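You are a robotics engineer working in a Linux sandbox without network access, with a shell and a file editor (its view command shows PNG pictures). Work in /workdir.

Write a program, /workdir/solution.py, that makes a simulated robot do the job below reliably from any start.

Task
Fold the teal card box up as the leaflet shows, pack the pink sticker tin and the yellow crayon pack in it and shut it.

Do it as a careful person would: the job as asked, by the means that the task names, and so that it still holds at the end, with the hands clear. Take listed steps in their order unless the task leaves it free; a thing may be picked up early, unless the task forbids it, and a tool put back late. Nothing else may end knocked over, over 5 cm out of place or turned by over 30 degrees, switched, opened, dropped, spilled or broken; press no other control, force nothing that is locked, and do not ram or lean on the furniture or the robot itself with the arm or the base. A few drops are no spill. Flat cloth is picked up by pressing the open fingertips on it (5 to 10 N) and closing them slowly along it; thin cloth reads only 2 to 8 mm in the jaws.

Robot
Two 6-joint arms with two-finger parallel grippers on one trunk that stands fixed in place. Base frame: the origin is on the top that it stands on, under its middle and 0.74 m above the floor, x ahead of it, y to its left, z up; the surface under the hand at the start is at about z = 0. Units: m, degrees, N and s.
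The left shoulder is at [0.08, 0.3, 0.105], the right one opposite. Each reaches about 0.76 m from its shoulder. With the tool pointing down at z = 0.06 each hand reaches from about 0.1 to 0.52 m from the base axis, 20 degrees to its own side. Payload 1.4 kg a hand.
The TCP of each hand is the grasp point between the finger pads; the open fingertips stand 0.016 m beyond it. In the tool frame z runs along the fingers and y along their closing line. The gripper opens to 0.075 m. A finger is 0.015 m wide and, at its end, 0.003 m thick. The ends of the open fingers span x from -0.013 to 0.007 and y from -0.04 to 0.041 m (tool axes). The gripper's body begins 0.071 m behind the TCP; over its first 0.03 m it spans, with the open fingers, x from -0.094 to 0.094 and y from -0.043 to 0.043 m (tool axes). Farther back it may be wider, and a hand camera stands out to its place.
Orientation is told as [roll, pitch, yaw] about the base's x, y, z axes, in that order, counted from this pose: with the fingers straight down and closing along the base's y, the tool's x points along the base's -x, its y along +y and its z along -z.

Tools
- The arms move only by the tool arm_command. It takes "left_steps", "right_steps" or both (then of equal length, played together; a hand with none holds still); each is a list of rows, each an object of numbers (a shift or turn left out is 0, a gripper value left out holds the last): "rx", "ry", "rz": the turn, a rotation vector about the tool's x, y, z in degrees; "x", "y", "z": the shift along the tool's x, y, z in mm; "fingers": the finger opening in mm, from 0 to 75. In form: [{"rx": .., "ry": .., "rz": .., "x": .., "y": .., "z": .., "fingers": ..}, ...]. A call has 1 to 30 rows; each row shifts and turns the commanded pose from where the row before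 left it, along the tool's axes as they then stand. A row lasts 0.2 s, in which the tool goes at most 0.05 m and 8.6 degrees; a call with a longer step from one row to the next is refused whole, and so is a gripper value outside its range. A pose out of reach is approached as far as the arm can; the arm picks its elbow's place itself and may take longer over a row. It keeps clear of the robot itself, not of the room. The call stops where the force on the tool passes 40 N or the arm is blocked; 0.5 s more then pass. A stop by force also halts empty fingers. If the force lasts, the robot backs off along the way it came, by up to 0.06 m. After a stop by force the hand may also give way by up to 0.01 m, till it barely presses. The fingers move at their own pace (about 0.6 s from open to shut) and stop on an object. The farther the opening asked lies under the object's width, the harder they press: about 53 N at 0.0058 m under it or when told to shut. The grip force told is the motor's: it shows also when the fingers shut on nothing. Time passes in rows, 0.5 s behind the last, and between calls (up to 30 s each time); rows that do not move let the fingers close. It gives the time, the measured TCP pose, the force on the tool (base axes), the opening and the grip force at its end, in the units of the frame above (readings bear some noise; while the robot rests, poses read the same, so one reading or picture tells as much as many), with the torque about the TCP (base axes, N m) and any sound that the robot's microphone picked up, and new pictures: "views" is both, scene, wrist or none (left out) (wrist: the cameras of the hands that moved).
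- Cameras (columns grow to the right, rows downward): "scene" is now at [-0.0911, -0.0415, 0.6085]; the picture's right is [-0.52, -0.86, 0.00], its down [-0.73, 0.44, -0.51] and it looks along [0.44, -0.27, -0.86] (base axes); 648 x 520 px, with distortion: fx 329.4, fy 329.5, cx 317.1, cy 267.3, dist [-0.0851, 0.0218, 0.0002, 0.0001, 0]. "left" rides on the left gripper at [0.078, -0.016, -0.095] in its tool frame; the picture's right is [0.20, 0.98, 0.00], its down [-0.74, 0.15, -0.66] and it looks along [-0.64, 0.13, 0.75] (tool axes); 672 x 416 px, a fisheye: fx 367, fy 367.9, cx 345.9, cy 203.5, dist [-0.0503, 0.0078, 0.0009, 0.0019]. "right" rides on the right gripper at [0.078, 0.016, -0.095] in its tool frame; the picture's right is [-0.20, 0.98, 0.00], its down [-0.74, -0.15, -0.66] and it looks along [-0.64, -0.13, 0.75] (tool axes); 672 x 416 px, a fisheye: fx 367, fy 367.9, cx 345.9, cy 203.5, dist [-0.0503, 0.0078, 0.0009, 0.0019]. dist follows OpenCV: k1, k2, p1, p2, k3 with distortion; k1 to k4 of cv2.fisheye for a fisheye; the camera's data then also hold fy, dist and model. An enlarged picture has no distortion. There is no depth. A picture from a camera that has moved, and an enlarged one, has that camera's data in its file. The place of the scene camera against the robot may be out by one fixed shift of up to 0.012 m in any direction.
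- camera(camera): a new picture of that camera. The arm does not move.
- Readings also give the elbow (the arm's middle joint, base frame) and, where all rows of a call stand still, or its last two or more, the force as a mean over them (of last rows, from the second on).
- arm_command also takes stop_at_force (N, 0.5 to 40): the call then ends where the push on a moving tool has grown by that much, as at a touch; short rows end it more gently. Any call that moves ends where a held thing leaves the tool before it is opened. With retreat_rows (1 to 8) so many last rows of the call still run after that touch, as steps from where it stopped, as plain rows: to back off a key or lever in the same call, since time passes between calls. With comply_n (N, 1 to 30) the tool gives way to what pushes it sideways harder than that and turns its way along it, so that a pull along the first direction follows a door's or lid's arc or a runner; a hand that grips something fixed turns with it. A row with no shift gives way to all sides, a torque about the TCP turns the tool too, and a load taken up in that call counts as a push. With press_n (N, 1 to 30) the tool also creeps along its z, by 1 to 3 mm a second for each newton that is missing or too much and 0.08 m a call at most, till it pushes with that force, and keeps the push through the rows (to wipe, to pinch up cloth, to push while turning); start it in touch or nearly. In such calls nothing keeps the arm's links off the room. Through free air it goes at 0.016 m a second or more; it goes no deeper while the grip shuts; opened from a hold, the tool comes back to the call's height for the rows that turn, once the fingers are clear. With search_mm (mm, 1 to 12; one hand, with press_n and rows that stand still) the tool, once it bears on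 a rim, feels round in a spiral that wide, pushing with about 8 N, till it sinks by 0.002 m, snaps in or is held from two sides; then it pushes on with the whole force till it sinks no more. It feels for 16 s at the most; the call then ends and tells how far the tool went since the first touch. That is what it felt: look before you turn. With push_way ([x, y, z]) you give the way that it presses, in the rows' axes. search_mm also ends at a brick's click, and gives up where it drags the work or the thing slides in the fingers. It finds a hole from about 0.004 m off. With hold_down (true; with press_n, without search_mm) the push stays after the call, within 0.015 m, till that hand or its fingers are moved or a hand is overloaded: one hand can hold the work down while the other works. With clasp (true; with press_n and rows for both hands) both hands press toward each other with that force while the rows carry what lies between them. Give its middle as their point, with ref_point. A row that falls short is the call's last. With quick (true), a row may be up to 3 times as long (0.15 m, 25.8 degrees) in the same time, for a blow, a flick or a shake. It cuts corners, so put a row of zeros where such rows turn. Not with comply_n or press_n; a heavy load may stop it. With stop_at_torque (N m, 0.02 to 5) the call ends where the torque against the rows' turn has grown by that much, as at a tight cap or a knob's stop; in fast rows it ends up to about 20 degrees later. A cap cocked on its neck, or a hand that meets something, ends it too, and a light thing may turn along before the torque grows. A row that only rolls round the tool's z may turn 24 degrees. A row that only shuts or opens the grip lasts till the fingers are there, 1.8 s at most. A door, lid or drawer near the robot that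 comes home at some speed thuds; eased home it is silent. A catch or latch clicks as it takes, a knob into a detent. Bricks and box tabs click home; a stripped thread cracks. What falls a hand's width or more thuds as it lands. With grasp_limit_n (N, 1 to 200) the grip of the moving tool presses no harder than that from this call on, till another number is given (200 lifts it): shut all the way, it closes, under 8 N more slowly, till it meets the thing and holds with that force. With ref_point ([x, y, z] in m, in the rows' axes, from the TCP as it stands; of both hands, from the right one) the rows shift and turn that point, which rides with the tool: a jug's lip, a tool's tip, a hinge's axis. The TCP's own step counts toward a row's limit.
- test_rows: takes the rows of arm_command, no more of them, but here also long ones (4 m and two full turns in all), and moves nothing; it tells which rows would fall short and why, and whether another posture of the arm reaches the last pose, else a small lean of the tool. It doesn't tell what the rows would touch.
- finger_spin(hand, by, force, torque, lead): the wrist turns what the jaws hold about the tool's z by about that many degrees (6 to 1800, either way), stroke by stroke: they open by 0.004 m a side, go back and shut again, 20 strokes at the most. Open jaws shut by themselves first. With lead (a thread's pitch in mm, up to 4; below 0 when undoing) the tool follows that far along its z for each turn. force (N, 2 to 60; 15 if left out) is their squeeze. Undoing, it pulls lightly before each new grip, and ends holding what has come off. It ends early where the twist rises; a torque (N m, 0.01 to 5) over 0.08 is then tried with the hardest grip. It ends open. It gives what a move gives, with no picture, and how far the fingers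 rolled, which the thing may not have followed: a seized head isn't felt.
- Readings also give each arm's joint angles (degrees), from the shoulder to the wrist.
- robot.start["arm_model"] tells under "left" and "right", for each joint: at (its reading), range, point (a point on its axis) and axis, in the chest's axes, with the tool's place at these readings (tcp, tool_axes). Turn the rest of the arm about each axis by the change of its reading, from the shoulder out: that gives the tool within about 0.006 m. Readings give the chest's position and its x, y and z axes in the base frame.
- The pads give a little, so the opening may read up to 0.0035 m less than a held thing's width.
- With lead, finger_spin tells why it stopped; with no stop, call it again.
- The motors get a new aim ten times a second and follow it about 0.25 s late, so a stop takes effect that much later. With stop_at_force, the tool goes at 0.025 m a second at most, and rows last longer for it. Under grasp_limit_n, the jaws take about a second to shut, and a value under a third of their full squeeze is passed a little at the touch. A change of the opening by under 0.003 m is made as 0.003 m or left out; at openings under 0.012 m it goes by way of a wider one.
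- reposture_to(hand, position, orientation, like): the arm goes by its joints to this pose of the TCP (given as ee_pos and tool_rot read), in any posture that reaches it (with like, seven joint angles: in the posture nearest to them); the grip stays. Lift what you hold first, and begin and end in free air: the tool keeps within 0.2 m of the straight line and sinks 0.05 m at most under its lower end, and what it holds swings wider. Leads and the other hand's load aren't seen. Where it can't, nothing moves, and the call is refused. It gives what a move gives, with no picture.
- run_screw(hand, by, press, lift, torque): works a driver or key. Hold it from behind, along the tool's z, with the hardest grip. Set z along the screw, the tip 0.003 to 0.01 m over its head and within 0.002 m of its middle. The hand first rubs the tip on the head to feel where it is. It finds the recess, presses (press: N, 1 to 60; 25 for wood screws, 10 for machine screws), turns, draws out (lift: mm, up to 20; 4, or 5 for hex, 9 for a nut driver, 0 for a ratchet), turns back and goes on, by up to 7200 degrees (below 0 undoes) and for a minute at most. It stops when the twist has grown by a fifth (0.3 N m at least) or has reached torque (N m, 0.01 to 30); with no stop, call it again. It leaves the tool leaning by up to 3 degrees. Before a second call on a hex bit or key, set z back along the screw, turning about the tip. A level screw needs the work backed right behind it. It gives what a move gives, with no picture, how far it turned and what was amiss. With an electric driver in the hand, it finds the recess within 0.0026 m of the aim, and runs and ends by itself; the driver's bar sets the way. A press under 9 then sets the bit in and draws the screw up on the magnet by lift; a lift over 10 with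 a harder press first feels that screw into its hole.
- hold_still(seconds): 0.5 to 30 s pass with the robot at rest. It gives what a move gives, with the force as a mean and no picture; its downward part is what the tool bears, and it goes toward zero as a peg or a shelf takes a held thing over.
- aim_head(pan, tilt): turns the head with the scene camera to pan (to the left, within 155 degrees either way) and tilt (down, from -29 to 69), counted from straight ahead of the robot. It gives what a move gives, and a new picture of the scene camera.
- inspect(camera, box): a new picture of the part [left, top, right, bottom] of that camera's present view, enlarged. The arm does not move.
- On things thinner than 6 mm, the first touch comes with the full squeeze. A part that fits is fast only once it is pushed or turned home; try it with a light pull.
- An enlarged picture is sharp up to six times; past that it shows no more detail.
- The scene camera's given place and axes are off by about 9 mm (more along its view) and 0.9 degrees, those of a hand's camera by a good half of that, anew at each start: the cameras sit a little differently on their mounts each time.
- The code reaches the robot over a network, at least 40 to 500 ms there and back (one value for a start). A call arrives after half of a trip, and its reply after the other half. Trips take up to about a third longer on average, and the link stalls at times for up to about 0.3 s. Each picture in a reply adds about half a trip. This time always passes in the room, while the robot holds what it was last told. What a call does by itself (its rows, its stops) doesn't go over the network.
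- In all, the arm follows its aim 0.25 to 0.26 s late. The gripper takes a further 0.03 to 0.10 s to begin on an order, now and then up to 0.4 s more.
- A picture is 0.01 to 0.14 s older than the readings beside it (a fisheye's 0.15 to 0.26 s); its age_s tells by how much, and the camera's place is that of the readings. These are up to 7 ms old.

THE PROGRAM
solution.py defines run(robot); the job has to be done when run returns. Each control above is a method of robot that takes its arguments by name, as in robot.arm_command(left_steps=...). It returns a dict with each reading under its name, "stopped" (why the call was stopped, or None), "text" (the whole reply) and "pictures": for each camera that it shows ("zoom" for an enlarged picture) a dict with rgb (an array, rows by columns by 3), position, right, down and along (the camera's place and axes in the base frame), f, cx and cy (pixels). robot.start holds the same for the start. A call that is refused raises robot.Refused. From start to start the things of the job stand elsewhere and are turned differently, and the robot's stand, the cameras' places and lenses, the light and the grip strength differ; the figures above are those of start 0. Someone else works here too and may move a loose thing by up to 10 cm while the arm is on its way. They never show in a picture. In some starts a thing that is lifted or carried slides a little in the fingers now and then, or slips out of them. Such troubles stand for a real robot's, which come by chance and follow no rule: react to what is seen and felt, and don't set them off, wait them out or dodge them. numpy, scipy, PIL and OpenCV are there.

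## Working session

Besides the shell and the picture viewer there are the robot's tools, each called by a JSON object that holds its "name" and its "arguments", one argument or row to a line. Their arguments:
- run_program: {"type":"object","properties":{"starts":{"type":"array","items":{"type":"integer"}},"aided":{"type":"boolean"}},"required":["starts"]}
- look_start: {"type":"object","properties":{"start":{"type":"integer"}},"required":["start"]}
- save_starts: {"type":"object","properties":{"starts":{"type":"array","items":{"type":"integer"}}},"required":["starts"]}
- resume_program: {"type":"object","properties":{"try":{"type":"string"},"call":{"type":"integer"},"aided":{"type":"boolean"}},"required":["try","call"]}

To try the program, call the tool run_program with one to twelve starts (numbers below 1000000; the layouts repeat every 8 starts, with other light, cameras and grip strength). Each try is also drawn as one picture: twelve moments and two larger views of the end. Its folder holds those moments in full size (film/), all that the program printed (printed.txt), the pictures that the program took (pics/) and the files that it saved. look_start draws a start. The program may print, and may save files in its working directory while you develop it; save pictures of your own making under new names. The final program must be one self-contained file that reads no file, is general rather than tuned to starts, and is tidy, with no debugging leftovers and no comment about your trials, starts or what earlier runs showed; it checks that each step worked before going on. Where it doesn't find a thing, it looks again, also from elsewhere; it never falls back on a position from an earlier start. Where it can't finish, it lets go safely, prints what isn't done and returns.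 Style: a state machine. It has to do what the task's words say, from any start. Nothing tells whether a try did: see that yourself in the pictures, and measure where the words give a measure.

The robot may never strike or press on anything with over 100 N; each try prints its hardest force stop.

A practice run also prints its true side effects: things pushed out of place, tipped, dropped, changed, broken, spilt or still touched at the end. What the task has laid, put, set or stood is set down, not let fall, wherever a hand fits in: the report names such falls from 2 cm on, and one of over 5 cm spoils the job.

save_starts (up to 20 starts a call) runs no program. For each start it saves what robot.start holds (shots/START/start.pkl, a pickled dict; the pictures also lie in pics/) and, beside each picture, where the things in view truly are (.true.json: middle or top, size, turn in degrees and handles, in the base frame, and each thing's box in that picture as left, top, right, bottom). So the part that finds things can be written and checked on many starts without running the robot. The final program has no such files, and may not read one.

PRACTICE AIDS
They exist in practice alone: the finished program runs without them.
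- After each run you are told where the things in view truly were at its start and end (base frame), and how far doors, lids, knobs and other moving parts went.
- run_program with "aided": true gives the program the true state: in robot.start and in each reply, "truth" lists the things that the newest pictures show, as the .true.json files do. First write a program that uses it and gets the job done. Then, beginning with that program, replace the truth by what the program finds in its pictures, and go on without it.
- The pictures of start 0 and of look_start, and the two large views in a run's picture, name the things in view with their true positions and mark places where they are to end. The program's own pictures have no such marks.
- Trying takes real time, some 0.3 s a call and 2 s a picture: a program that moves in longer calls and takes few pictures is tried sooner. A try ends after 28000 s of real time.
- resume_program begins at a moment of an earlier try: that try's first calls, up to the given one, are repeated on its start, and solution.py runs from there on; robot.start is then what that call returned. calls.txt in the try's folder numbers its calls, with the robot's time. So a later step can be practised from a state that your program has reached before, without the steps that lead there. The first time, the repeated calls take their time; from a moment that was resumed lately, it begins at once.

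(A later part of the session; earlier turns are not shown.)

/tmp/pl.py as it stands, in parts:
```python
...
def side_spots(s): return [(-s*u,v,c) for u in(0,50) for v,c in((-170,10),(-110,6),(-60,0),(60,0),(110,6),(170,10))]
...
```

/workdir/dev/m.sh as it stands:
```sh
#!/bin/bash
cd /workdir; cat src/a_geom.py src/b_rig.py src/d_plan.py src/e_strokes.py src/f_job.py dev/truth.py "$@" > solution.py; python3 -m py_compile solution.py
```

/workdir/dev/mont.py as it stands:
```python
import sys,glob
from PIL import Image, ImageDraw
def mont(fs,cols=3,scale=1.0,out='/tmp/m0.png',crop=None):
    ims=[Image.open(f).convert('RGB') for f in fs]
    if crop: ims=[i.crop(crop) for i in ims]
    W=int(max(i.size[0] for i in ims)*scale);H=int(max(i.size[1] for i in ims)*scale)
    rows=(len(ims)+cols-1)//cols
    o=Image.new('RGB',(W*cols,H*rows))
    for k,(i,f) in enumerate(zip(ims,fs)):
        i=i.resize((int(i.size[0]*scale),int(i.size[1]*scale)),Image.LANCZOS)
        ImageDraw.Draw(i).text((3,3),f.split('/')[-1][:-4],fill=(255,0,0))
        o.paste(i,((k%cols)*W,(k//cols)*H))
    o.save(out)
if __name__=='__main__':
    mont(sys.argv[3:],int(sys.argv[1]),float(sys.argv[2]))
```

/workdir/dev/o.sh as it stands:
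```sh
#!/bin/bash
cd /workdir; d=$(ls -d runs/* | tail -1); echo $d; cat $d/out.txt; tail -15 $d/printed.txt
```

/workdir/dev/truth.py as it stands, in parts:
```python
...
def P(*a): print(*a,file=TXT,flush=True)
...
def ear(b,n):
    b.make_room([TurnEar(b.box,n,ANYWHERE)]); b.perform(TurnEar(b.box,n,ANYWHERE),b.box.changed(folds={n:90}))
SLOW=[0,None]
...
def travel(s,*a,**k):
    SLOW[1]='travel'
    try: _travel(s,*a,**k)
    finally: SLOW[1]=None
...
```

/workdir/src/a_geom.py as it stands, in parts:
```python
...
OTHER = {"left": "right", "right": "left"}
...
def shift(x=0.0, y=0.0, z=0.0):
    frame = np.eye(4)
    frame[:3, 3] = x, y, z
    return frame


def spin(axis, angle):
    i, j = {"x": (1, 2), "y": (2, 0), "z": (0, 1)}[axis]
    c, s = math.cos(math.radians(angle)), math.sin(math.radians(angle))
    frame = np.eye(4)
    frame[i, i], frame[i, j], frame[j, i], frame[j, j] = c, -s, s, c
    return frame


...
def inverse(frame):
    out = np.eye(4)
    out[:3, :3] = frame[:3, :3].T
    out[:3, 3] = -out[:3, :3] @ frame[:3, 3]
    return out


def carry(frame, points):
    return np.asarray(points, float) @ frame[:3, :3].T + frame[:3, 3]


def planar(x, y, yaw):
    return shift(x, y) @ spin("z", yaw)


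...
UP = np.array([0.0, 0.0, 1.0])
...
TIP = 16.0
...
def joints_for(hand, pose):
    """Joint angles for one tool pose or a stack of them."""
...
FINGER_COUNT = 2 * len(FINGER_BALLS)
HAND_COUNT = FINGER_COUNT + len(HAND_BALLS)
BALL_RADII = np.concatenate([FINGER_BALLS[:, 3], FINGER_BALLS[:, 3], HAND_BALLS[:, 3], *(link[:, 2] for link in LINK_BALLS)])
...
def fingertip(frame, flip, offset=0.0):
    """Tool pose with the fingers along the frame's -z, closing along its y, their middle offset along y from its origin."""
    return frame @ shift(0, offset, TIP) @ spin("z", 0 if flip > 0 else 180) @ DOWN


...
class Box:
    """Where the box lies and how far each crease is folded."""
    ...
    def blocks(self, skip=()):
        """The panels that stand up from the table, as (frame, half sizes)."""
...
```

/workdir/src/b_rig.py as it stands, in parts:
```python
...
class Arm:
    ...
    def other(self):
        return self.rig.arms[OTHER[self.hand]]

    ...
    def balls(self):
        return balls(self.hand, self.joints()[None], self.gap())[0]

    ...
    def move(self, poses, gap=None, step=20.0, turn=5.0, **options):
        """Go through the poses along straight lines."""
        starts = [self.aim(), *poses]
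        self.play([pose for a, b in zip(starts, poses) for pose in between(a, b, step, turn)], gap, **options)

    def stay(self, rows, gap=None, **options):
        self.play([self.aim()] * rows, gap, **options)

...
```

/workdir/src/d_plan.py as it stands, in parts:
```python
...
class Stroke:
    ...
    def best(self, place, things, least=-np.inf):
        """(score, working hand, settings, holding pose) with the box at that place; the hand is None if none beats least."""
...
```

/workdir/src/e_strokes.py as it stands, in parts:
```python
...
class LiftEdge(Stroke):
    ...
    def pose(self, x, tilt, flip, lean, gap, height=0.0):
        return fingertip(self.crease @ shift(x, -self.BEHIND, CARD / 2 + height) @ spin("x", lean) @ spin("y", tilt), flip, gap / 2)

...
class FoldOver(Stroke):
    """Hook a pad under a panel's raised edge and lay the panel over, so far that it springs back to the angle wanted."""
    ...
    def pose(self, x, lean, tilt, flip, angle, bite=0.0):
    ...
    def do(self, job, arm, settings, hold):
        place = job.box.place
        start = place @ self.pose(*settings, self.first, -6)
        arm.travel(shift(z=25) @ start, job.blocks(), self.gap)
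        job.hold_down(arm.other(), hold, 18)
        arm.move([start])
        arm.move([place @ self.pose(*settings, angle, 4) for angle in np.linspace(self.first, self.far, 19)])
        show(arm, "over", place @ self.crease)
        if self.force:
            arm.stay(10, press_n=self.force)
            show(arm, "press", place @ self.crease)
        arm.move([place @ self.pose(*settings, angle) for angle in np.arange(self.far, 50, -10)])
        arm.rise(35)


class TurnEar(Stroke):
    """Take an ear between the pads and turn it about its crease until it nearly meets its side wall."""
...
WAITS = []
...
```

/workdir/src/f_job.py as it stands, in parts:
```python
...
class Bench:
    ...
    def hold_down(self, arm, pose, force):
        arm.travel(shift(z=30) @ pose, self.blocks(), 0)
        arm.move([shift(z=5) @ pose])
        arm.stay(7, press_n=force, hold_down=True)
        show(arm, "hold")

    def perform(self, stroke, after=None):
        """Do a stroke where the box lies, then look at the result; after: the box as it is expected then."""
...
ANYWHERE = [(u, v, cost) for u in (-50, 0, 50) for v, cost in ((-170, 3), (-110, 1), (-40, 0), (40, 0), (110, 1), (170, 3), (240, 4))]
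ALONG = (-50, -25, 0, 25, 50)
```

```bash
cd /workdir; dev/o.sh; d=$(ls -d runs/* | tail -1); python3 dev/mont.py 2 1 $(ls $d/pics/*.png | tail -4)
```

```text
runs/024_start6
hold r tip [ 48.4 -59.5  -0.7] lag [-1.5  0.5 -0.1] F [ 0.3 -4.2 17.5] gap 0.0 box 273 -120 0 0 rfe=-4 ls=10 rs=80 rbe=-4
start l tip [-126.5   49.7   18.8] lag [ 0.1 -0.3  3.8] F [-2.7 -4.3  7.4] gap 49.6 box 273 -120 0 0 rfe=-4 rs=80 rbe=-4
landed l tip [-126.5   49.7   19.1] lag [ 0.1 -0.3  0. ] F [-1.9 -0.4  4.8] gap 49.6 box 273 -120 0 0 rfe=-4 rs=80 rbe=-4
```

View /tmp/m0.png

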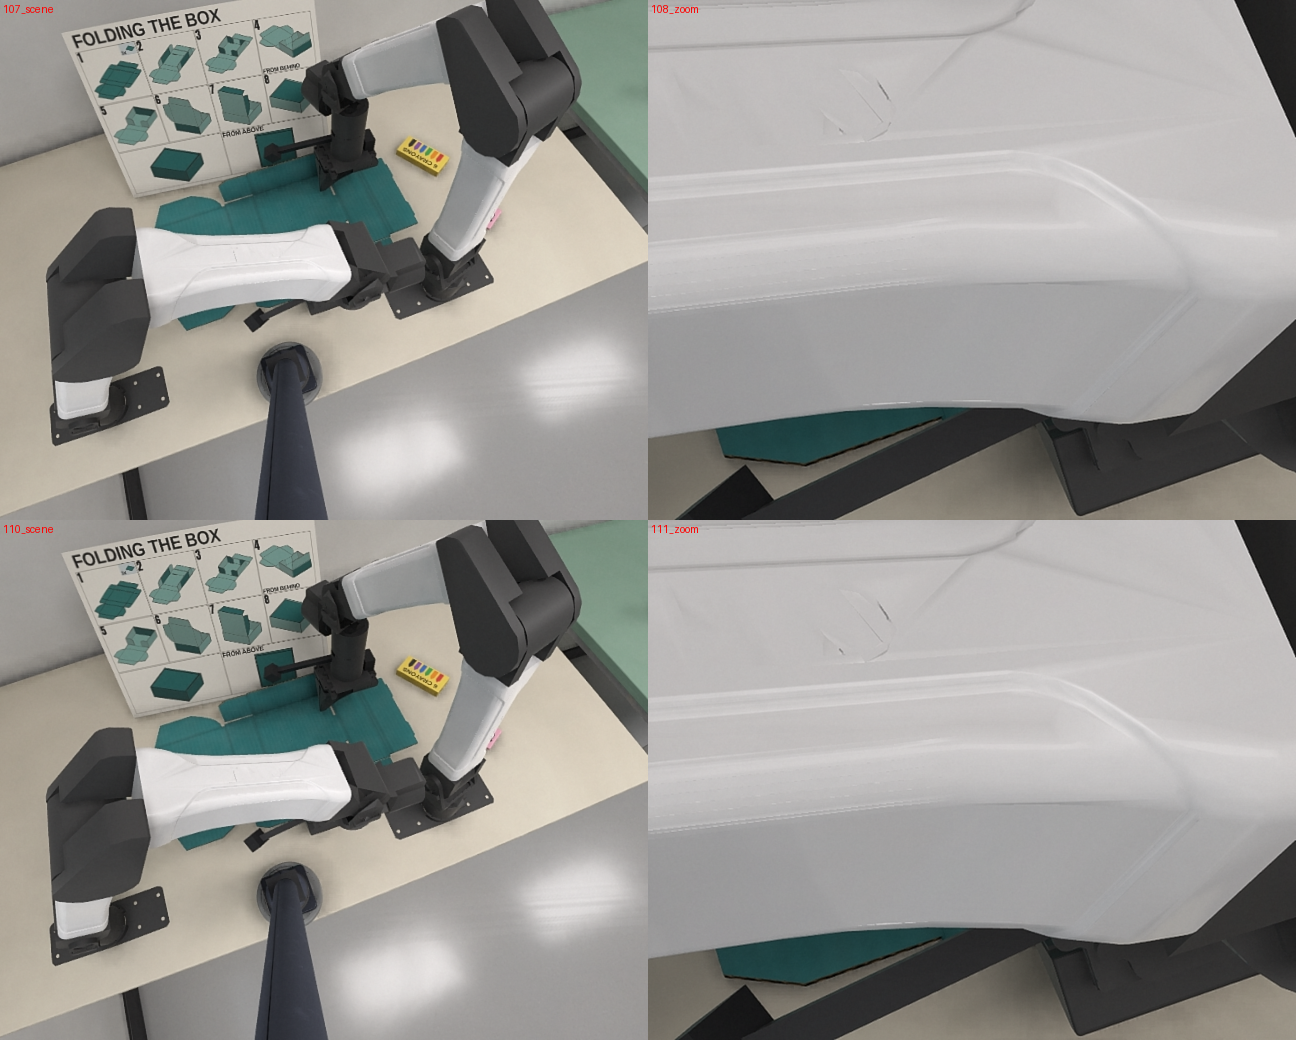

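```bash
cd /workdir; python3 - <<'EOF'
p='/workdir/src/e_strokes.py'; s=open(p).read()
old=s[s.index("        start = place @ self.pose(*settings, self.first, -6)"):s.index("        arm.move([place @ self.pose(*settings, angle, 4)")]
new='''        start = place @ self.pose(*settings, self.first)
        pad = carry(start, [0, 25 * settings[-1] * -1, TIP])
        outward = (place @ self.crease)[:3, 1]
        start = shift(*(outward * (self.depth + 8 - carry(inverse(place @ self.crease), pad)[1]) - UP * pad[2])) @ start
        arm.travel(shift(z=30) @ start, job.blocks(), self.gap)
        job.hold_down(arm.other(), hold, 18)
        arm.move([shift(z=6) @ start])
        arm.stay(6, press_n=4)
        error = (arm.pose() - start)[2, 3]
        P("pad", carry(inverse(place @ self.crease), pad), "error", error)
        place = shift(z=np.clip(error, -6, 6)) @ place
'''
s=s.replace(old,new)
open(p,'w').write(s)
EOF
python3 - <<'EOF'
src=''.join(open('/workdir/src/'+f).read() for f in('a_geom.py',)); exec(src)
for flip in(1,-1):
    T=fingertip(np.eye(4),flip,-25); print(flip,carry(T,[0,25*flip,16]))
EOF
```

```text
1 [0. 0. 0.]
-1 [3.061617e-15 0.000000e+00 0.000000e+00]
```

```bash
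cd /workdir; sed -i 's/25 \* settings\[-1\] \* -1/25 * settings[-1]/' src/e_strokes.py; cat > /tmp/x.py <<'EOF'
def main(b):
    n='left side'; SLOW[0]=4
    b.perform(FoldOver(b.box,n,ALONG,56.7,157,22,side_spots(-1),('left front ear','left back ear')))
    ear(b,'right front ear'); SLOW[0]=0
    WAITS.append(20)
    ear(b,'right back ear')
EOF
dev/m.sh /tmp/x.py
```

```text
(no output)
```

{"name": "resume_program", "arguments": {
  "try": "023_start6",
  "call": 74,
  "aided": true
}}

```text
start 6: the program ran to its end; ended at 274 s after 73 calls; force stops 0; side effects: mail box front is still touched; mail box right back ear is still touched; picture: runs/025_start6/film.png
truly, at the start (base frame, m): teal card box middle [0.214, -0.122, 0.002], turned 1.0 degrees; pink sticker tin middle [0.169, -0.439, 0.009], turned 30.0 degrees; teal card box inside top [0.214, -0.12, 0.003], turned 1.0 degrees; yellow crayon pack middle [0.328, -0.404, 0.008], turned 32.0 degrees; teal card box right lid wing middle [0.321, 0.099, 0.002], turned to 0.0 degrees (shut 90.0, open 0.0); teal card box lid flap middle [0.211, 0.196, 0.002], turned to 0.0 degrees (shut 90.0, open 0.0); teal card box lid middle [0.212, 0.095, 0.002], turned to 0.0 degrees (shut 90.0, open 0.0); teal card box right back ear middle [0.334, -0.013, 0.002], turned to 0.0 degrees (shut 90.0, open 0.0); card box leaflet middle [0.515, -0.027, 0.133], turned -98.0 degrees; teal card box left lid wing middle [0.102, 0.097, 0.002], turned to 0.0 degrees (shut 90.0, open 0.0); teal card box back wall middle [0.213, -0.011, 0.002], turned to -0.0 degrees (shut 90.0, open 0.0); teal card box inner wall middle [0.216, -0.297, 0.002], turned to -0.0 degrees (shut 90.0, open 0.0); teal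 card box wall top middle [0.216, -0.265, 0.002], turned to -0.0 degrees (shut 90.0, open 0.0); teal card box left front ear middle [0.095, -0.231, 0.002], turned to -0.0 degrees (shut 90.0, open 0.0); teal card box right side middle [0.335, -0.12, 0.002], turned to -0.0 degrees (shut 90.0, open 0.0); teal card box front wall middle [0.215, -0.232, 0.002], turned to -0.0 degrees (shut 90.0, open 0.0)
truly, at the end (base frame, m): teal card box middle [0.269, -0.082, 0.003], turned -4.0 degrees; pink sticker tin middle [0.169, -0.439, 0.009], turned 30.0 degrees; teal card box inside top [0.269, -0.08, 0.004], turned -4.0 degrees; yellow crayon pack middle [0.328, -0.404, 0.008], turned 32.0 degrees; teal card box right back ear middle [0.352, -0.036, 0.033], turned to 152.7 degrees (shut 90.0, open 0.0); teal card box front wall middle [0.261, -0.192, 0.001], turned to 1.0 degrees (shut 90.0, open 0.0); teal card box right side middle [0.362, -0.089, 0.032], turned to 87.6 degrees (shut 90.0, open 0.0); teal card box left front ear middle [0.151, -0.177, 0.028], turned to -31.4 degrees (shut 90.0, open 0.0); teal card box wall top middle [0.258, -0.224, 0.002], turned to 0.3 degrees (shut 90.0, open 0.0); teal card box inner wall middle [0.256, -0.256, 0.002], turned to -0.0 degrees (shut 90.0, open 0.0); teal card box back wall middle [0.278, 0.029, 0.004], turned to -1.3 degrees (shut 90.0, open 0.0); teal card box left side middle [0.174, -0.075, 0.032], turned to 82.9 degrees (shut 90.0, open 0.0); teal card box right front ear middle [0.326, -0.169, 0.032], turned to 81.6 degrees (shut 90.0, open 0.0); card box leaflet middle [0.515, -0.027, 0.133], turned -98.0 degrees; teal card box right lid wing middle [0.395, 0.129, 0.003], turned to 0.3 degrees (shut 90.0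, open 0.0); teal card box left back ear middle [0.167, 0.029, 0.032], turned to -31.5 degrees (shut 90.0, open 0.0)
truly, parts that move: teal card box right lid wing turns from 90 (shut) to 0 (open) degrees: 0 at the start, 0 to 0.3 on the way, 0.3 at the end; teal card box lid flap turns from 90 (shut) to 0 (open) degrees: 0 at the start, 0 to 0 on the way, 0 at the end; teal card box lid turns from 90 (shut) to 0 (open) degrees: 0 at the start, -0.1 to 0.5 on the way, -0.1 at the end; teal card box right back ear turns from 90 (shut) to 0 (open) degrees: 0 at the start, -4.4 to 152.7 on the way, 152.7 at the end; teal card box left lid wing turns from 90 (shut) to 0 (open) degrees: 0 at the start, 0 to 0.2 on the way, 0.2 at the end; teal card box back wall turns from 90 (shut) to 0 (open) degrees: -0 at the start, -1.3 to 0.4 on the way, -1.3 at the end; teal card box inner wall turns from 90 (shut) to 0 (open) degrees: -0 at the start, -0 to -0 on the way, -0 at the end; teal card box wall top turns from 90 (shut) to 0 (open) degrees: -0 at the start, -0 to 0.3 on the way, 0.3 at the end
```

```bash
cd /workdir; dev/o.sh
```

```text
runs/025_start6
-- FoldOver 15.9 left (50, -30, 0, -1) [ 50. -60.   3.] call 1
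hold r tip [ 48.8 -59.2  -0.8] lag [-1.1  0.8 -0. ] F [-1.2 -4.1 19.7] gap 0.0 box 273 -120 0 0 rfe=-4 ls=10 rs=80 rbe=-4
pad [50.  50.9 -0.1] error 3.763790182379392
  .0 l tip [-121.7   51.8   29.6] lag [-10.1   4.7  -8.1] F [-4.1  3.6 -2. ] gap 50.0 box 275 -119 -1 0 rfe=-4 ls=25 rs=80 rbe=-4
  .4 l tip [-103.9   51.8   50.4] lag [-11.3   7.   -7.3] F [-4.   6.2 -2.8] gap 50.0 box 276 -118 -2 0 rfe=-4 ls=53 rs=80 rbe=-4
  .8 l tip [-76.7  50.8  55.9] lag [-10.1   6.1  -5.2] F [-3.3  3.   0.6] gap 50.0 box 276 -117 -2 0 rfe=-4 ls=84 rs=80 rbe=-4
  .12 l tip [-47.2  51.1  45.5] lag [-5.1  5.6 -2.6] F [-1.1 -3.1  3.5] gap 49.6 box 276 -117 -2 0 rfe=-4 ls=125 rs=80 rbe=-4
  .16 l tip [-37.8  51.9  34.5] lag [-7.9  5.9  3.2] F [-4.9  1.1 12.3] gap 49.6 box 276 -117 -2 0 lfe=-9 rfe=-4 ls=140 rs=80 lbe=-9 rbe=-4
over l tip [ 56.2 -58.5  29.2] lag [6.2 7.7 3.2] F [ 1.3  4.9 12.3] gap 49.6 box 276 -117 -2 0 lfe=-9 rfe=-4 ls=140 rs=80 lbe=-9 rbe=-4
press l tip [ 56.  -64.1  18.5] lag [5.9 2.1 0.3] F [ 0.4  1.1 13.7] gap 49.6 box 276 -117 -2 0 lfe=-67 rfe=-4 ls=158 rs=80 lbe=-67 rbe=-4
  .0 l tip [-46.1  49.8  43.1] lag [-0.4  4.4 -8.1] F [ 0.9 -1.6  2.1] gap 49.6 box 276 -117 -2 0 lfe=-32 rfe=-4 ls=132 rs=80 lbe=-32 rbe=-4
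  .4 l tip [-77.9  47.   52.9] lag [-0.4  2.6 -9.3] F [ 0.1 -2.3  0. ] gap 49.6 box 276 -117 -2 0 lfe=-32 rfe=-4 ls=88 rs=80 lbe=-32 rbe=-4
  .8 l tip [-100.8   44.2   47.6] lag [ 0.6  0.7 -8. ] F [ 0.2 -0.5  0.8] gap 49.6 box 276 -117 -2 0 lfe=-32 rfe=-4 ls=83 rs=80 lbe=-32 rbe=-4
SET l tip [-53.3 519.1 238.2] lag [ 0.2 -0.7 -0.3] F [-0.4 -0.3  1.6] gap 49.6 box 276 -117 -2 0 lfe=-32 rfe=-4 ls=83 rs=80 lbe=-32 rbe=-4
MOVE to [ 236. -117.   -2.] 14.2
-- Carry 18.4 left   call 27
gripped l tip [-100.4   41.2   33.1] lag [-0.1  1.3 -0.1] F [ 0.5 -2.8  2.5] gap 2.4 box 281 -117 -2 0 lfe=-32 rfe=-4 ls=83 rs=80 lbe=-32 rbe=-4
  .0 l tip [-101.6   40.8   34.5] lag [-0.3  0.  -0.2] F [ 1.3 -3.9 -0.3] gap 2.4 box 262 -118 -2 0 lfe=-32 rfe=-4 ls=83 rs=80 lbe=-32 rbe=-4
  .4 l tip [-103.    38.5   35. ] lag [ 1.1 -0.4  0.2] F [-0.3 -1.1  1.5] gap 2.4 box 244 -118 -3 0 lfe=-32 rfe=-4 ls=83 rs=80 lbe=-32 rbe=-4
SET l tip [-29.2 522.  238.5] lag [1.5 0.6 0. ] F [ 0.4 -0.4  2.1] gap 35.4 box 244 -118 -3 0 lfe=-32 rfe=-4 ls=83 rs=80 lbe=-32 rbe=-4
-- TurnEar 17.0 right (12, -1) [-50. 170.   3.] call 36
hold l tip [-49.3 172.4   3.8] lag [0.7 2.3 0. ] F [-0.7  0.1 12.8] gap 0.0 box 244 -118 -3 0 lfe=-32 rfe=-4 ls=83 rs=80 lbe=-32 rbe=-4
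gripped r tip [ 100.3 -120.9   36. ] lag [-0.3 -0.8  0.9] F [0.8 0.4 2.5] gap 2.0 box 244 -118 -3 0 lfe=-32 rfe=-3 ls=83 rs=79 lbe=-32 rbe=-4
  .0 r tip [  84.1 -118.7   38.5] lag [ 1.1 -0.4  1.1] F [ 2.3 -1.3  4.7] gap 2.0 box 244 -118 -3 0 lfe=-32 rfe=18 ls=83 rs=84 lbe=-32 rbe=-4
  .4 r tip [  65.1 -108.9   39. ] lag [ 1.6 -1.2  1.3] F [-2.  -2.3  2.8] gap 2.0 box 244 -118 -3 0 lfe=-32 rfe=46 ls=83 rs=88 lbe=-32 rbe=-4
  .8 r tip [ 54.4 -91.5  39.5] lag [ 1.3 -1.5  1.2] F [-1.4 -1.   2.8] gap 2.0 box 244 -118 -3 0 lfe=-32 rfe=74 ls=83 rs=88 lbe=-32 rbe=-4
  .12 r tip [ 52.9 -71.4  39.6] lag [ 0.6 -1.8  1.3] F [-0.5 -2.6  1.7] gap 2.0 box 244 -118 -3 0 lfe=-32 rfe=102 ls=83 rs=88 lbe=-32 rbe=-4
  .16 r tip [ 61.  -53.6  39.2] lag [-0.1 -2.3  1.3] F [-0.9 -2.3  2.7] gap 2.0 box 244 -118 -3 0 lfe=-32 rfe=131 ls=83 rs=88 lbe=-32 rbe=-4
  .20 r tip [ 76.7 -42.1  38.3] lag [-0.9 -2.8  1.3] F [-1.6 -6.8  5.5] gap 2.0 box 244 -118 -3 0 lfe=-32 rfe=159 ls=83 rs=88 lbe=-32 rbe=-4
round r tip [ 76.7 -42.1  38.3] lag [-0.9 -2.8  1.3] F [-1.6 -6.8  5.5] gap 2.0 box 244 -118 -3 0 lfe=-32 rfe=159 ls=83 rs=88 lbe=-32 rbe=-4
  .0 r tip [ 64.3 -50.   39. ] lag [ 0.2 -2.   1.3] F [ 1.8 -1.3  4.1] gap 2.0 box 244 -118 -3 0 lfe=-32 rfe=137 ls=83 rs=88 lbe=-32 rbe=-4
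  .4 r tip [ 54.1 -67.8  39.4] lag [ 1.1 -1.3  1.2] F [ 1.9 -2.3  5.2] gap 2.0 box 244 -118 -3 0 lfe=-32 rfe=108 ls=83 rs=88 lbe=-32 rbe=-4
  .8 r tip [ 52.9 -83.7  39.9] lag [ 1.3 -1.1  1.6] F [-0.   0.4  1.4] gap 2.0 box 244 -118 -3 0 lfe=-32 rfe=85 ls=83 rs=88 lbe=-32 rbe=-4
back r tip [ 52.9 -83.7  39.9] lag [ 1.3 -1.1  1.6] F [-0.   0.4  1.4] gap 2.0 box 244 -118 -3 0 lfe=-32 rfe=85 ls=83 rs=88 lbe=-32 rbe=-4
SET r tip [  10.8 -287.9  237.9] lag [-0.9 -1.8 -0.6] F [0.4 1.  0.1] gap 24.1 box 244 -118 -3 0 lfe=-32 rfe=82 ls=83 rs=81 lbe=-32 rbe=-4
MOVE to [264. -78.  -3.] 13.405572809000084
-- Carry 20.0 left   call 58
gripped l tip [-100.1   -0.1   32.6] lag [-1.4 -2.  -0.6] F [ 0.3 -0.2  0.2] gap 2.4 box 247 -120 -3 0 lfe=-32 rfe=82 ls=83 rs=80 lbe=-32 rbe=-4
SET l tip [-60.5 481.9 239.3] lag [ 0.6 -0.3  0.8] F [0.5 0.2 0.9] gap 36.4 box 268 -81 -4 0 lfe=-32 rfe=82 ls=83 rs=80 lbe=-32 rbe=-4
-- TurnEar 16.3 left (6, -1) [ -50. -110.    3.] call 66
hold r tip [ -51.9 -110.4    1.7] lag [-1.8 -0.4  0. ] F [-0.6 -3.3 11.2] gap 0.0 box 268 -81 -4 0 lfe=-32 rfe=82 ls=83 rs=80 lbe=-32 rbe=-4
gripped l tip [ 96.2 121.8  37.7] lag [-3.9  1.7  2.4] F [ 0.  -0.5 -0.4] gap 2.0 box 268 -81 -4 0 lfe=-32 rfe=82 ls=83 rs=78 lbe=-32 rbe=-4
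Traceback (most recent call last):
  File "solution.py", line 828, in run
    try: main(begin(robot))
         ~~~~^^^^^^^^^^^^^^
  File "solution.py", line 857, in main
    ear(b,'right back ear')
    ~~~^^^^^^^^^^^^^^^^^^^^
  File "solution.py", line 837, in ear
    b.make_room([TurnEar(b.box,n,ANYWHERE)]); b.perform(TurnEar(b.box,n,ANYWHERE),b.box.changed(folds={n:90}))
                                              ~~~~~~~~~^^^^^^^^^^^^^^^^^^^^^^^^^^^^^^^^^^^^^^^^^^^^^^^^^^^^^^^
  File "solution.py", line 718, in perform
    stroke.do(self, arm, settings, hold)
    ~~~~~~~~~^^^^^^^^^^^^^^^^^^^^^^^^^^^
  File "solution.py", line 620, in do
    arm.play([place @ self.pose(*settings, angle) for angle in np.linspace(first, self.FAR, 24)])
    ~~~~~~~~^^^^^^^^^^^^^^^^^^^^^^^^^^^^^^^^^^^^^^^^^^^^^^^^^^^^^^^^^^^^^^^^^^^^^^^^^^^^^^^^^^^^^
  File "solution.py", line 842, in play
    if not n or len(poses)<=n or 'press_n' in k or SLOW[1:]==['travel']: return _play(s,poses,gaps,**k)
                                                                                ~~~~~^^^^^^^^^^^^^^^^^^
  File "solution.py", line 392, in play
    raise Hitch(f"{self.hand} arm: {trouble}")
<run_path>.Hitch: left arm: row 24 (row 24: the arm would meet the other arm; short by 0.005 m and 6.0 degrees)
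```

```bash
cd /workdir; cat > /tmp/c.py <<'EOF'
src=''.join(open('/workdir/src/'+f).read() for f in('a_geom.py','b_rig.py','d_plan.py','e_strokes.py','f_job.py')); exec(src)
np.set_printoptions(precision=1,suppress=True,linewidth=170)
def leaf(x,y,a): return [(planar(x,y,a)@shift(0,-96,0)@spin('x',-22)@shift(0,60,143),np.array([210,60,143.]))]
th=leaf(515,-27,-98)
B=Box(planar(268,-81,-4),{'right side':80,'left side':83,'right front ear':82,'left front ear':-32,'left back ear':-32,'right back ear':-4})
s=TurnEar(B,'right back ear',ANYWHERE); sc,h,st,hold=s.best(B.place,th); print(sc,h,st)
OFF={'left':np.array([1.52,0.82,0.05,2.93,0.81,1.5]),'right':np.array([0.27,0.7,-0.1,0.26,-1.92,-1.97])}
for k in(0,1):
  for ang in(145,152,158):
    a=balls(h,joints_for(h,B.place@s.pose(*st,ang))[None]-k*OFF[h],10)[0]; b=balls(OTHER[h],joints_for(OTHER[h],hold)[None]-k*OFF[OTHER[h]],0)[0]
    D=np.linalg.norm(a[:,None]-b,axis=-1)-BALL_RADII[:,None]-BALL_RADII
    print(k,ang,[(int(i),int(j),round(D[i,j])) for i,j in zip(*np.unravel_index(np.argsort(D.ravel())[:5],D.shape))])
print(FINGER_COUNT,HAND_COUNT,len(BALL_RADII))
print(joints_for(h,B.place@s.pose(*st,158)),joints_for(OTHER[h],hold))
EOF
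python3 /tmp/c.py; cat dev/t3.py | head -80; cat dev/e11.py
```

```text
16.3 left (6, -1)
0 145 [(31, 45, 36), (31, 24, 55), (31, 43, 65), (31, 28, 66), (31, 44, 67)]
0 152 [(31, 45, 35), (31, 24, 60), (31, 43, 66), (31, 28, 69), (31, 21, 70)]
0 158 [(31, 45, 38), (31, 24, 68), (31, 43, 71), (31, 21, 73), (31, 28, 75)]
1 145 [(31, 45, 21), (31, 24, 48), (31, 43, 50), (31, 28, 52), (31, 44, 52)]
1 152 [(31, 45, 20), (31, 43, 51), (31, 24, 55), (31, 44, 56), (31, 28, 56)]
1 158 [(31, 45, 24), (31, 43, 56), (31, 44, 62), (31, 28, 63), (31, 24, 63)]
18 32 46
[ -46.5   43.6   60.2   80.5    3.6 -110.5] [ 23.3 -14.5 141.9  52.6   0.   87.3]
import sys,re,pickle; sys.path.insert(0,'/workdir/src')
from a_geom import *
from scipy.optimize import minimize
np.set_printoptions(precision=0,suppress=True,linewidth=170)
D=pickle.load(open('runs/022_start6/probe.pkl','rb'))+[({'right':q},t) for q,t in pickle.load(open('runs/018_start6/probe.pkl','rb'))]
S1=[];S2=[]
for Q,t in D:
    ks=[int(k) for k in re.findall(r'\(row (\d+):',t)]; k=min(ks) if ks else None; n=len(list(Q.values())[0])
    if k==1: continue
    idx=[(k-2,1),(k-1,-1)]+[(i,1) for i in range(k-5,-1,-5)][:1] if k else [(i,1) for i in range(n-1,8,-4)]
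    for i,y in idx:
        if len(Q)==1:
            (h,q),=Q.items(); S1.append((q[i]*([-1,1,1,1,-1,-1] if h=='left' else 1),y))
        elif not(k and 'other' not in t): S2.append((Q['left'][i],Q['right'][i],y))
def frames(h,q):
    T,P,n=chain(h,q); out,side=arm_plane(np.radians(q[:,0])); F=[]
    for i in range(3):
        a=unit(P[:,i+1]-P[:,i]); f=np.zeros((len(q),3,4)); f[...,0]=a; f[...,1]=cross(side,a); f[...,2]=side; f[...,3]=P[:,i]; F.append(f)
    if h=='left':
        T=T@np.diag([1,-1,1,1.])
    F.append(T[:,:3]); return np.stack(F,1)
fing=FINGER_BALLS+[0,25,0,0]
B0=[[0,a,0,0,42] for a in(0,55,110,165,220)]+[[0,264,0,0,48]]+[[1,a,b,0,38] for a,b in((40,-45),(90,-38),(140,-28),(195,-14),(252,0))]+[[2,35,0,0,36],[2,74,-40,0,36],[2,74,-65,0,26],[2,37,-35,0,34]]
B0+=[[3,*b] for b in HAND_BALLS]+[[3,*b] for b in fing]+[[3,*b*[1,-1,1,1]] for b in fing]
B0=np.array(B0,float); fr=B0[:,0].astype(int); X0=B0[:,1:]; nb=len(B0); hand=np.where(fr>=2)[0]
free=np.zeros((nb,4)); free[:-18,3]=1; free[(fr==1)|(fr==2),:2]=.3
q1=np.array([s[0] for s in S1]); y1=np.array([s[1] for s in S1]); F1=frames('right',q1)[:,fr]
FL=frames('left',np.array([s[0] for s in S2]))[:,fr]; FR=frames('right',np.array([s[1] for s in S2]))[:,fr]; y2=np.array([s[2] for s in S2])
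G0=np.array([35,0,0,-30,42,104,40,10,20,45,45.])  # mast r, x, y, lean, plate half xyz, margin own, margin other, foot column r, z
def cen(F,X): return np.einsum('nbij,bj->nbi',F[...,:3],X[:,:3])+F[...,3]
def d1(X,G,C=None):
    C=cen(F1,X) if C is None else C; r=X[:,3]
    m=np.hypot(C[...,0]-G[1]-G[3]*C[...,2]/300,C[...,1]-G[2])-G[0]-r
    p=np.linalg.norm(np.maximum(np.abs(C[:,hand]-FOOT['right'])-G[4:7],0),axis=-1)-r[hand]
    c=np.linalg.norm(C[:,hand]-FOOT['right']-[0,0,G[10]],axis=-1)-r[hand]-G[9]
    o=(np.linalg.norm(C[:,hand,None]-C[:,None,:5],axis=-1)-r[hand,None]-r[:5]-G[7]).reshape(len(C),-1)
    return np.concatenate([m,p,c,o],1)
def d2(X,G,A=None,B=None):
    A=cen(FL,X) if A is None else A; B=cen(FR,X) if B is None else B
    return (np.sqrt(np.maximum(dot(A,A)[:,:,None]+dot(B,B)[:,None]-2*A@B.transpose(0,2,1),1))-X[:,3,None]-X[:,3]-G[8]).reshape(len(A),-1)
def rep(X,G):
    for n,d,y in(('body',d1(X,G).min(1),y1),('arms',d2(X,G).min(1),y2)): print(n,'bad',np.percentile(d[y<0],[5,25,50,75,95,99,100]),'ok',np.percentile(d[y>0],[0,1,5,25]),len(y))
rep(X0,G0)
X=X0.copy(); G=G0.copy(); mX=0;mG=0;vX=0;vG=0; nh=len(hand)
for it in range(110):
    gX=np.zeros_like(X); gG=np.zeros_like(G); C=cen(F1,X); d=d1(X,G,C); k=d.argmin(1); v=d.min(1); w=-y1*np.where(y1<0,2.5,1)/(1+np.exp(np.clip(y1*v/2,-30,30)))
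    for n in np.where(np.abs(w)>.02)[0]:
        j=k[n]; W=w[n]
        if j<nb:
            b=j; c=C[n,b]; e=unit(np.array([c[0]-G[1]-G[3]*c[2]/300,c[1]-G[2],0])); gG[0]-=W; gG[1]-=W*e[0]; gG[3]-=W*e[0]*c[2]/300
        elif j<nb+nh:
            b=hand[j-nb]; c=C[n,b]-FOOT['right']; e=unit(np.maximum(np.abs(c)-G[4:7],0)); gG[4:7]-=W*e; e=e*np.sign(c)
        elif j<nb+2*nh:
            b=hand[j-nb-nh]; e=unit(C[n,b]-FOOT['right']-[0,0,G[10]]); gG[9]-=W; gG[10]-=W*e[2]
        else:
            b,a=divmod(j-nb-2*nh,5); b=hand[b]; e=unit(C[n,b]-C[n,a]); gX[a,:3]-=W*F1[n,a,:,:3].T@e; gX[a,3]-=W; gG[7]-=W
        gX[b,:3]+=W*F1[n,b,:,:3].T@e; gX[b,3]-=W
    A=cen(FL,X);B=cen(FR,X); d=d2(X,G,A,B); k=d.argmin(1); v=d.min(1); w=-y2*np.where(y2<0,2.5,1)/(1+np.exp(np.clip(y2*v/2,-30,30)))
    for n in np.where(np.abs(w)>.02)[0]:
        a,b=divmod(k[n],nb); e=unit(A[n,a]-B[n,b]); W=w[n]
        gX[a,:3]+=W*FL[n,a,:,:3].T@e; gX[b,:3]-=W*FR[n,b,:,:3].T@e; gX[a,3]-=W; gX[b,3]-=W; gG[8]-=W
    gX=(gX+.04*(X-X0))*free; gG+=.02*(G-G0); lr=.6*(1-it/115)
    mX=.8*mX+.2*gX; vX=.95*vX+.05*gX**2; mG=.8*mG+.2*gG; vG=.95*vG+.05*gG**2
    X-=lr*mX/(np.sqrt(vX)+.3); G-=lr*mG/(np.sqrt(vG)+.3)
rep(X,G); print(G)
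for f,a,b in list(zip(fr,X,X0))[:-18]: print(f,a,b)
pickle.dump((fr,X,G),open('/tmp/balls.pkl','wb'))

d=d2(X,G); v=d.min(1); k=d.argmin(1)
print([(int(v[i]),*map(int,divmod(k[i],nb))) for i in np.argsort(-v) if y2[i]<0][:40])
print([(int(v[i]),*map(int,divmod(k[i],nb))) for i in np.argsort(v) if y2[i]>0][:40])
d=d1(X,G); v=d.min(1); k=d.argmin(1)
def nm(j): return ('m',int(j)) if j<nb else ('p',int(hand[j-nb])) if j<nb+nh else ('c',int(hand[j-nb-nh])) if j<nb+2*nh else ('o',int(hand[(j-nb-2*nh)//5]),int((j-nb-2*nh)%5))
print([(int(v[i]),*nm(k[i])) for i in np.argsort(-v) if y1[i]<0][:40])
def run(robot):
    b=Bot(robot); b.look(); rng=np.random.default_rng(1); out=[]
    for h,s in(('left',1),('right',-1)): b.travel(h,np.array([-s*28,-8,108,68,0,0.]),50); b.dirty[h]=True; b.sync(h)
    def rnd(h,x,y):
        while 1:
            T=fingertip(shift(rng.uniform(*x),rng.uniform(*y),rng.uniform(3,110))@spin('x',rng.normal(0,20))@spin('y',rng.normal(0,20))@spin('z',rng.uniform(0,360)),1)
            if joint_room(joints_for(h,T))>4: return T
    def rows(h,P): return [dict(zip(('rx','ry','rz','x','y','z'),map(float,untwist(inverse(a)@c)))) for a,c in zip([b.cmd[h]]+P,P)]
    def line(h,T):
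        d=untwist(inverse(b.cmd[h])@T); P=[b.cmd[h]@twist(d*t) for t in np.linspace(0,1,80)]; q=joints_for(h,np.array(P))
        return (P,q) if joint_room(q).min()>3 and np.abs(np.diff(q,axis=0)).max()<8 else None
    def cl(h,q,o=None):
        B=balls(h,q,50)
        if o is None:
            f=np.linalg.norm(np.maximum(np.abs(B[:,:HAND_COUNT]-FOOT[h])-FOOT_PLATE,0),axis=-1)-BALL_RADII[:HAND_COUNT]
            own=(np.linalg.norm(B[:,:HAND_COUNT,None]-B[:,None,HAND_COUNT:HAND_COUNT+5],axis=-1)-BALL_RADII[:HAND_COUNT,None]).min(-1)-56
            return np.minimum(np.minimum(f.min(1),own.min(1)),(np.hypot(B[...,0],B[...,1])-BALL_RADII).min(1)-36)
        A=balls(OTHER[h],o,50); return (np.linalg.norm(A[:,:,None]-B[:,None],axis=-1)-BALL_RADII-BALL_RADII[:,None]).min((1,2))
    n=0
    while n<1800:
        if n%2:
            h=HANDS[n//2%2]; s=1 if h=='left' else -1
            L=line(h,rnd(h,(20,220),sorted((-s*60,s*330))))
            if L is None: continue
            c=cl(h,L[1]); 
            if c.min()>5 or cl(h,L[1],joints_for(OTHER[h],b.cmd[OTHER[h]])[None].repeat(80,0)).min()<40: continue
            L={h:L}
        else:
            x,y=rng.uniform(130,380),rng.uniform(-150,150)
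            L={h:line(h,rnd(h,(x-90,x+90),(y-90+s*40,y+90+s*40))) for h,s in(('left',1),('right',-1))}
            if None in L.values(): continue
            c=cl('left',L['left'][1],L['right'][1])
            if c.min()>-5 or min(cl(h,L[h][1]).min() for h in HANDS)<30: continue
        k=max(1,int(np.argmax(c<55))); e=int(np.argmax(c<-45)) or 79; idx=np.unique(np.linspace(k,e,29).round().astype(int))
        r=robot.test_rows(**{h+'_steps':rows(h,[L[h][0][i] for i in idx]) for h in L}); out.append(({h:L[h][1][idx] for h in L},r['text'])); n+=1
    pickle.dump(out,open('probe.pkl','wb'))
```

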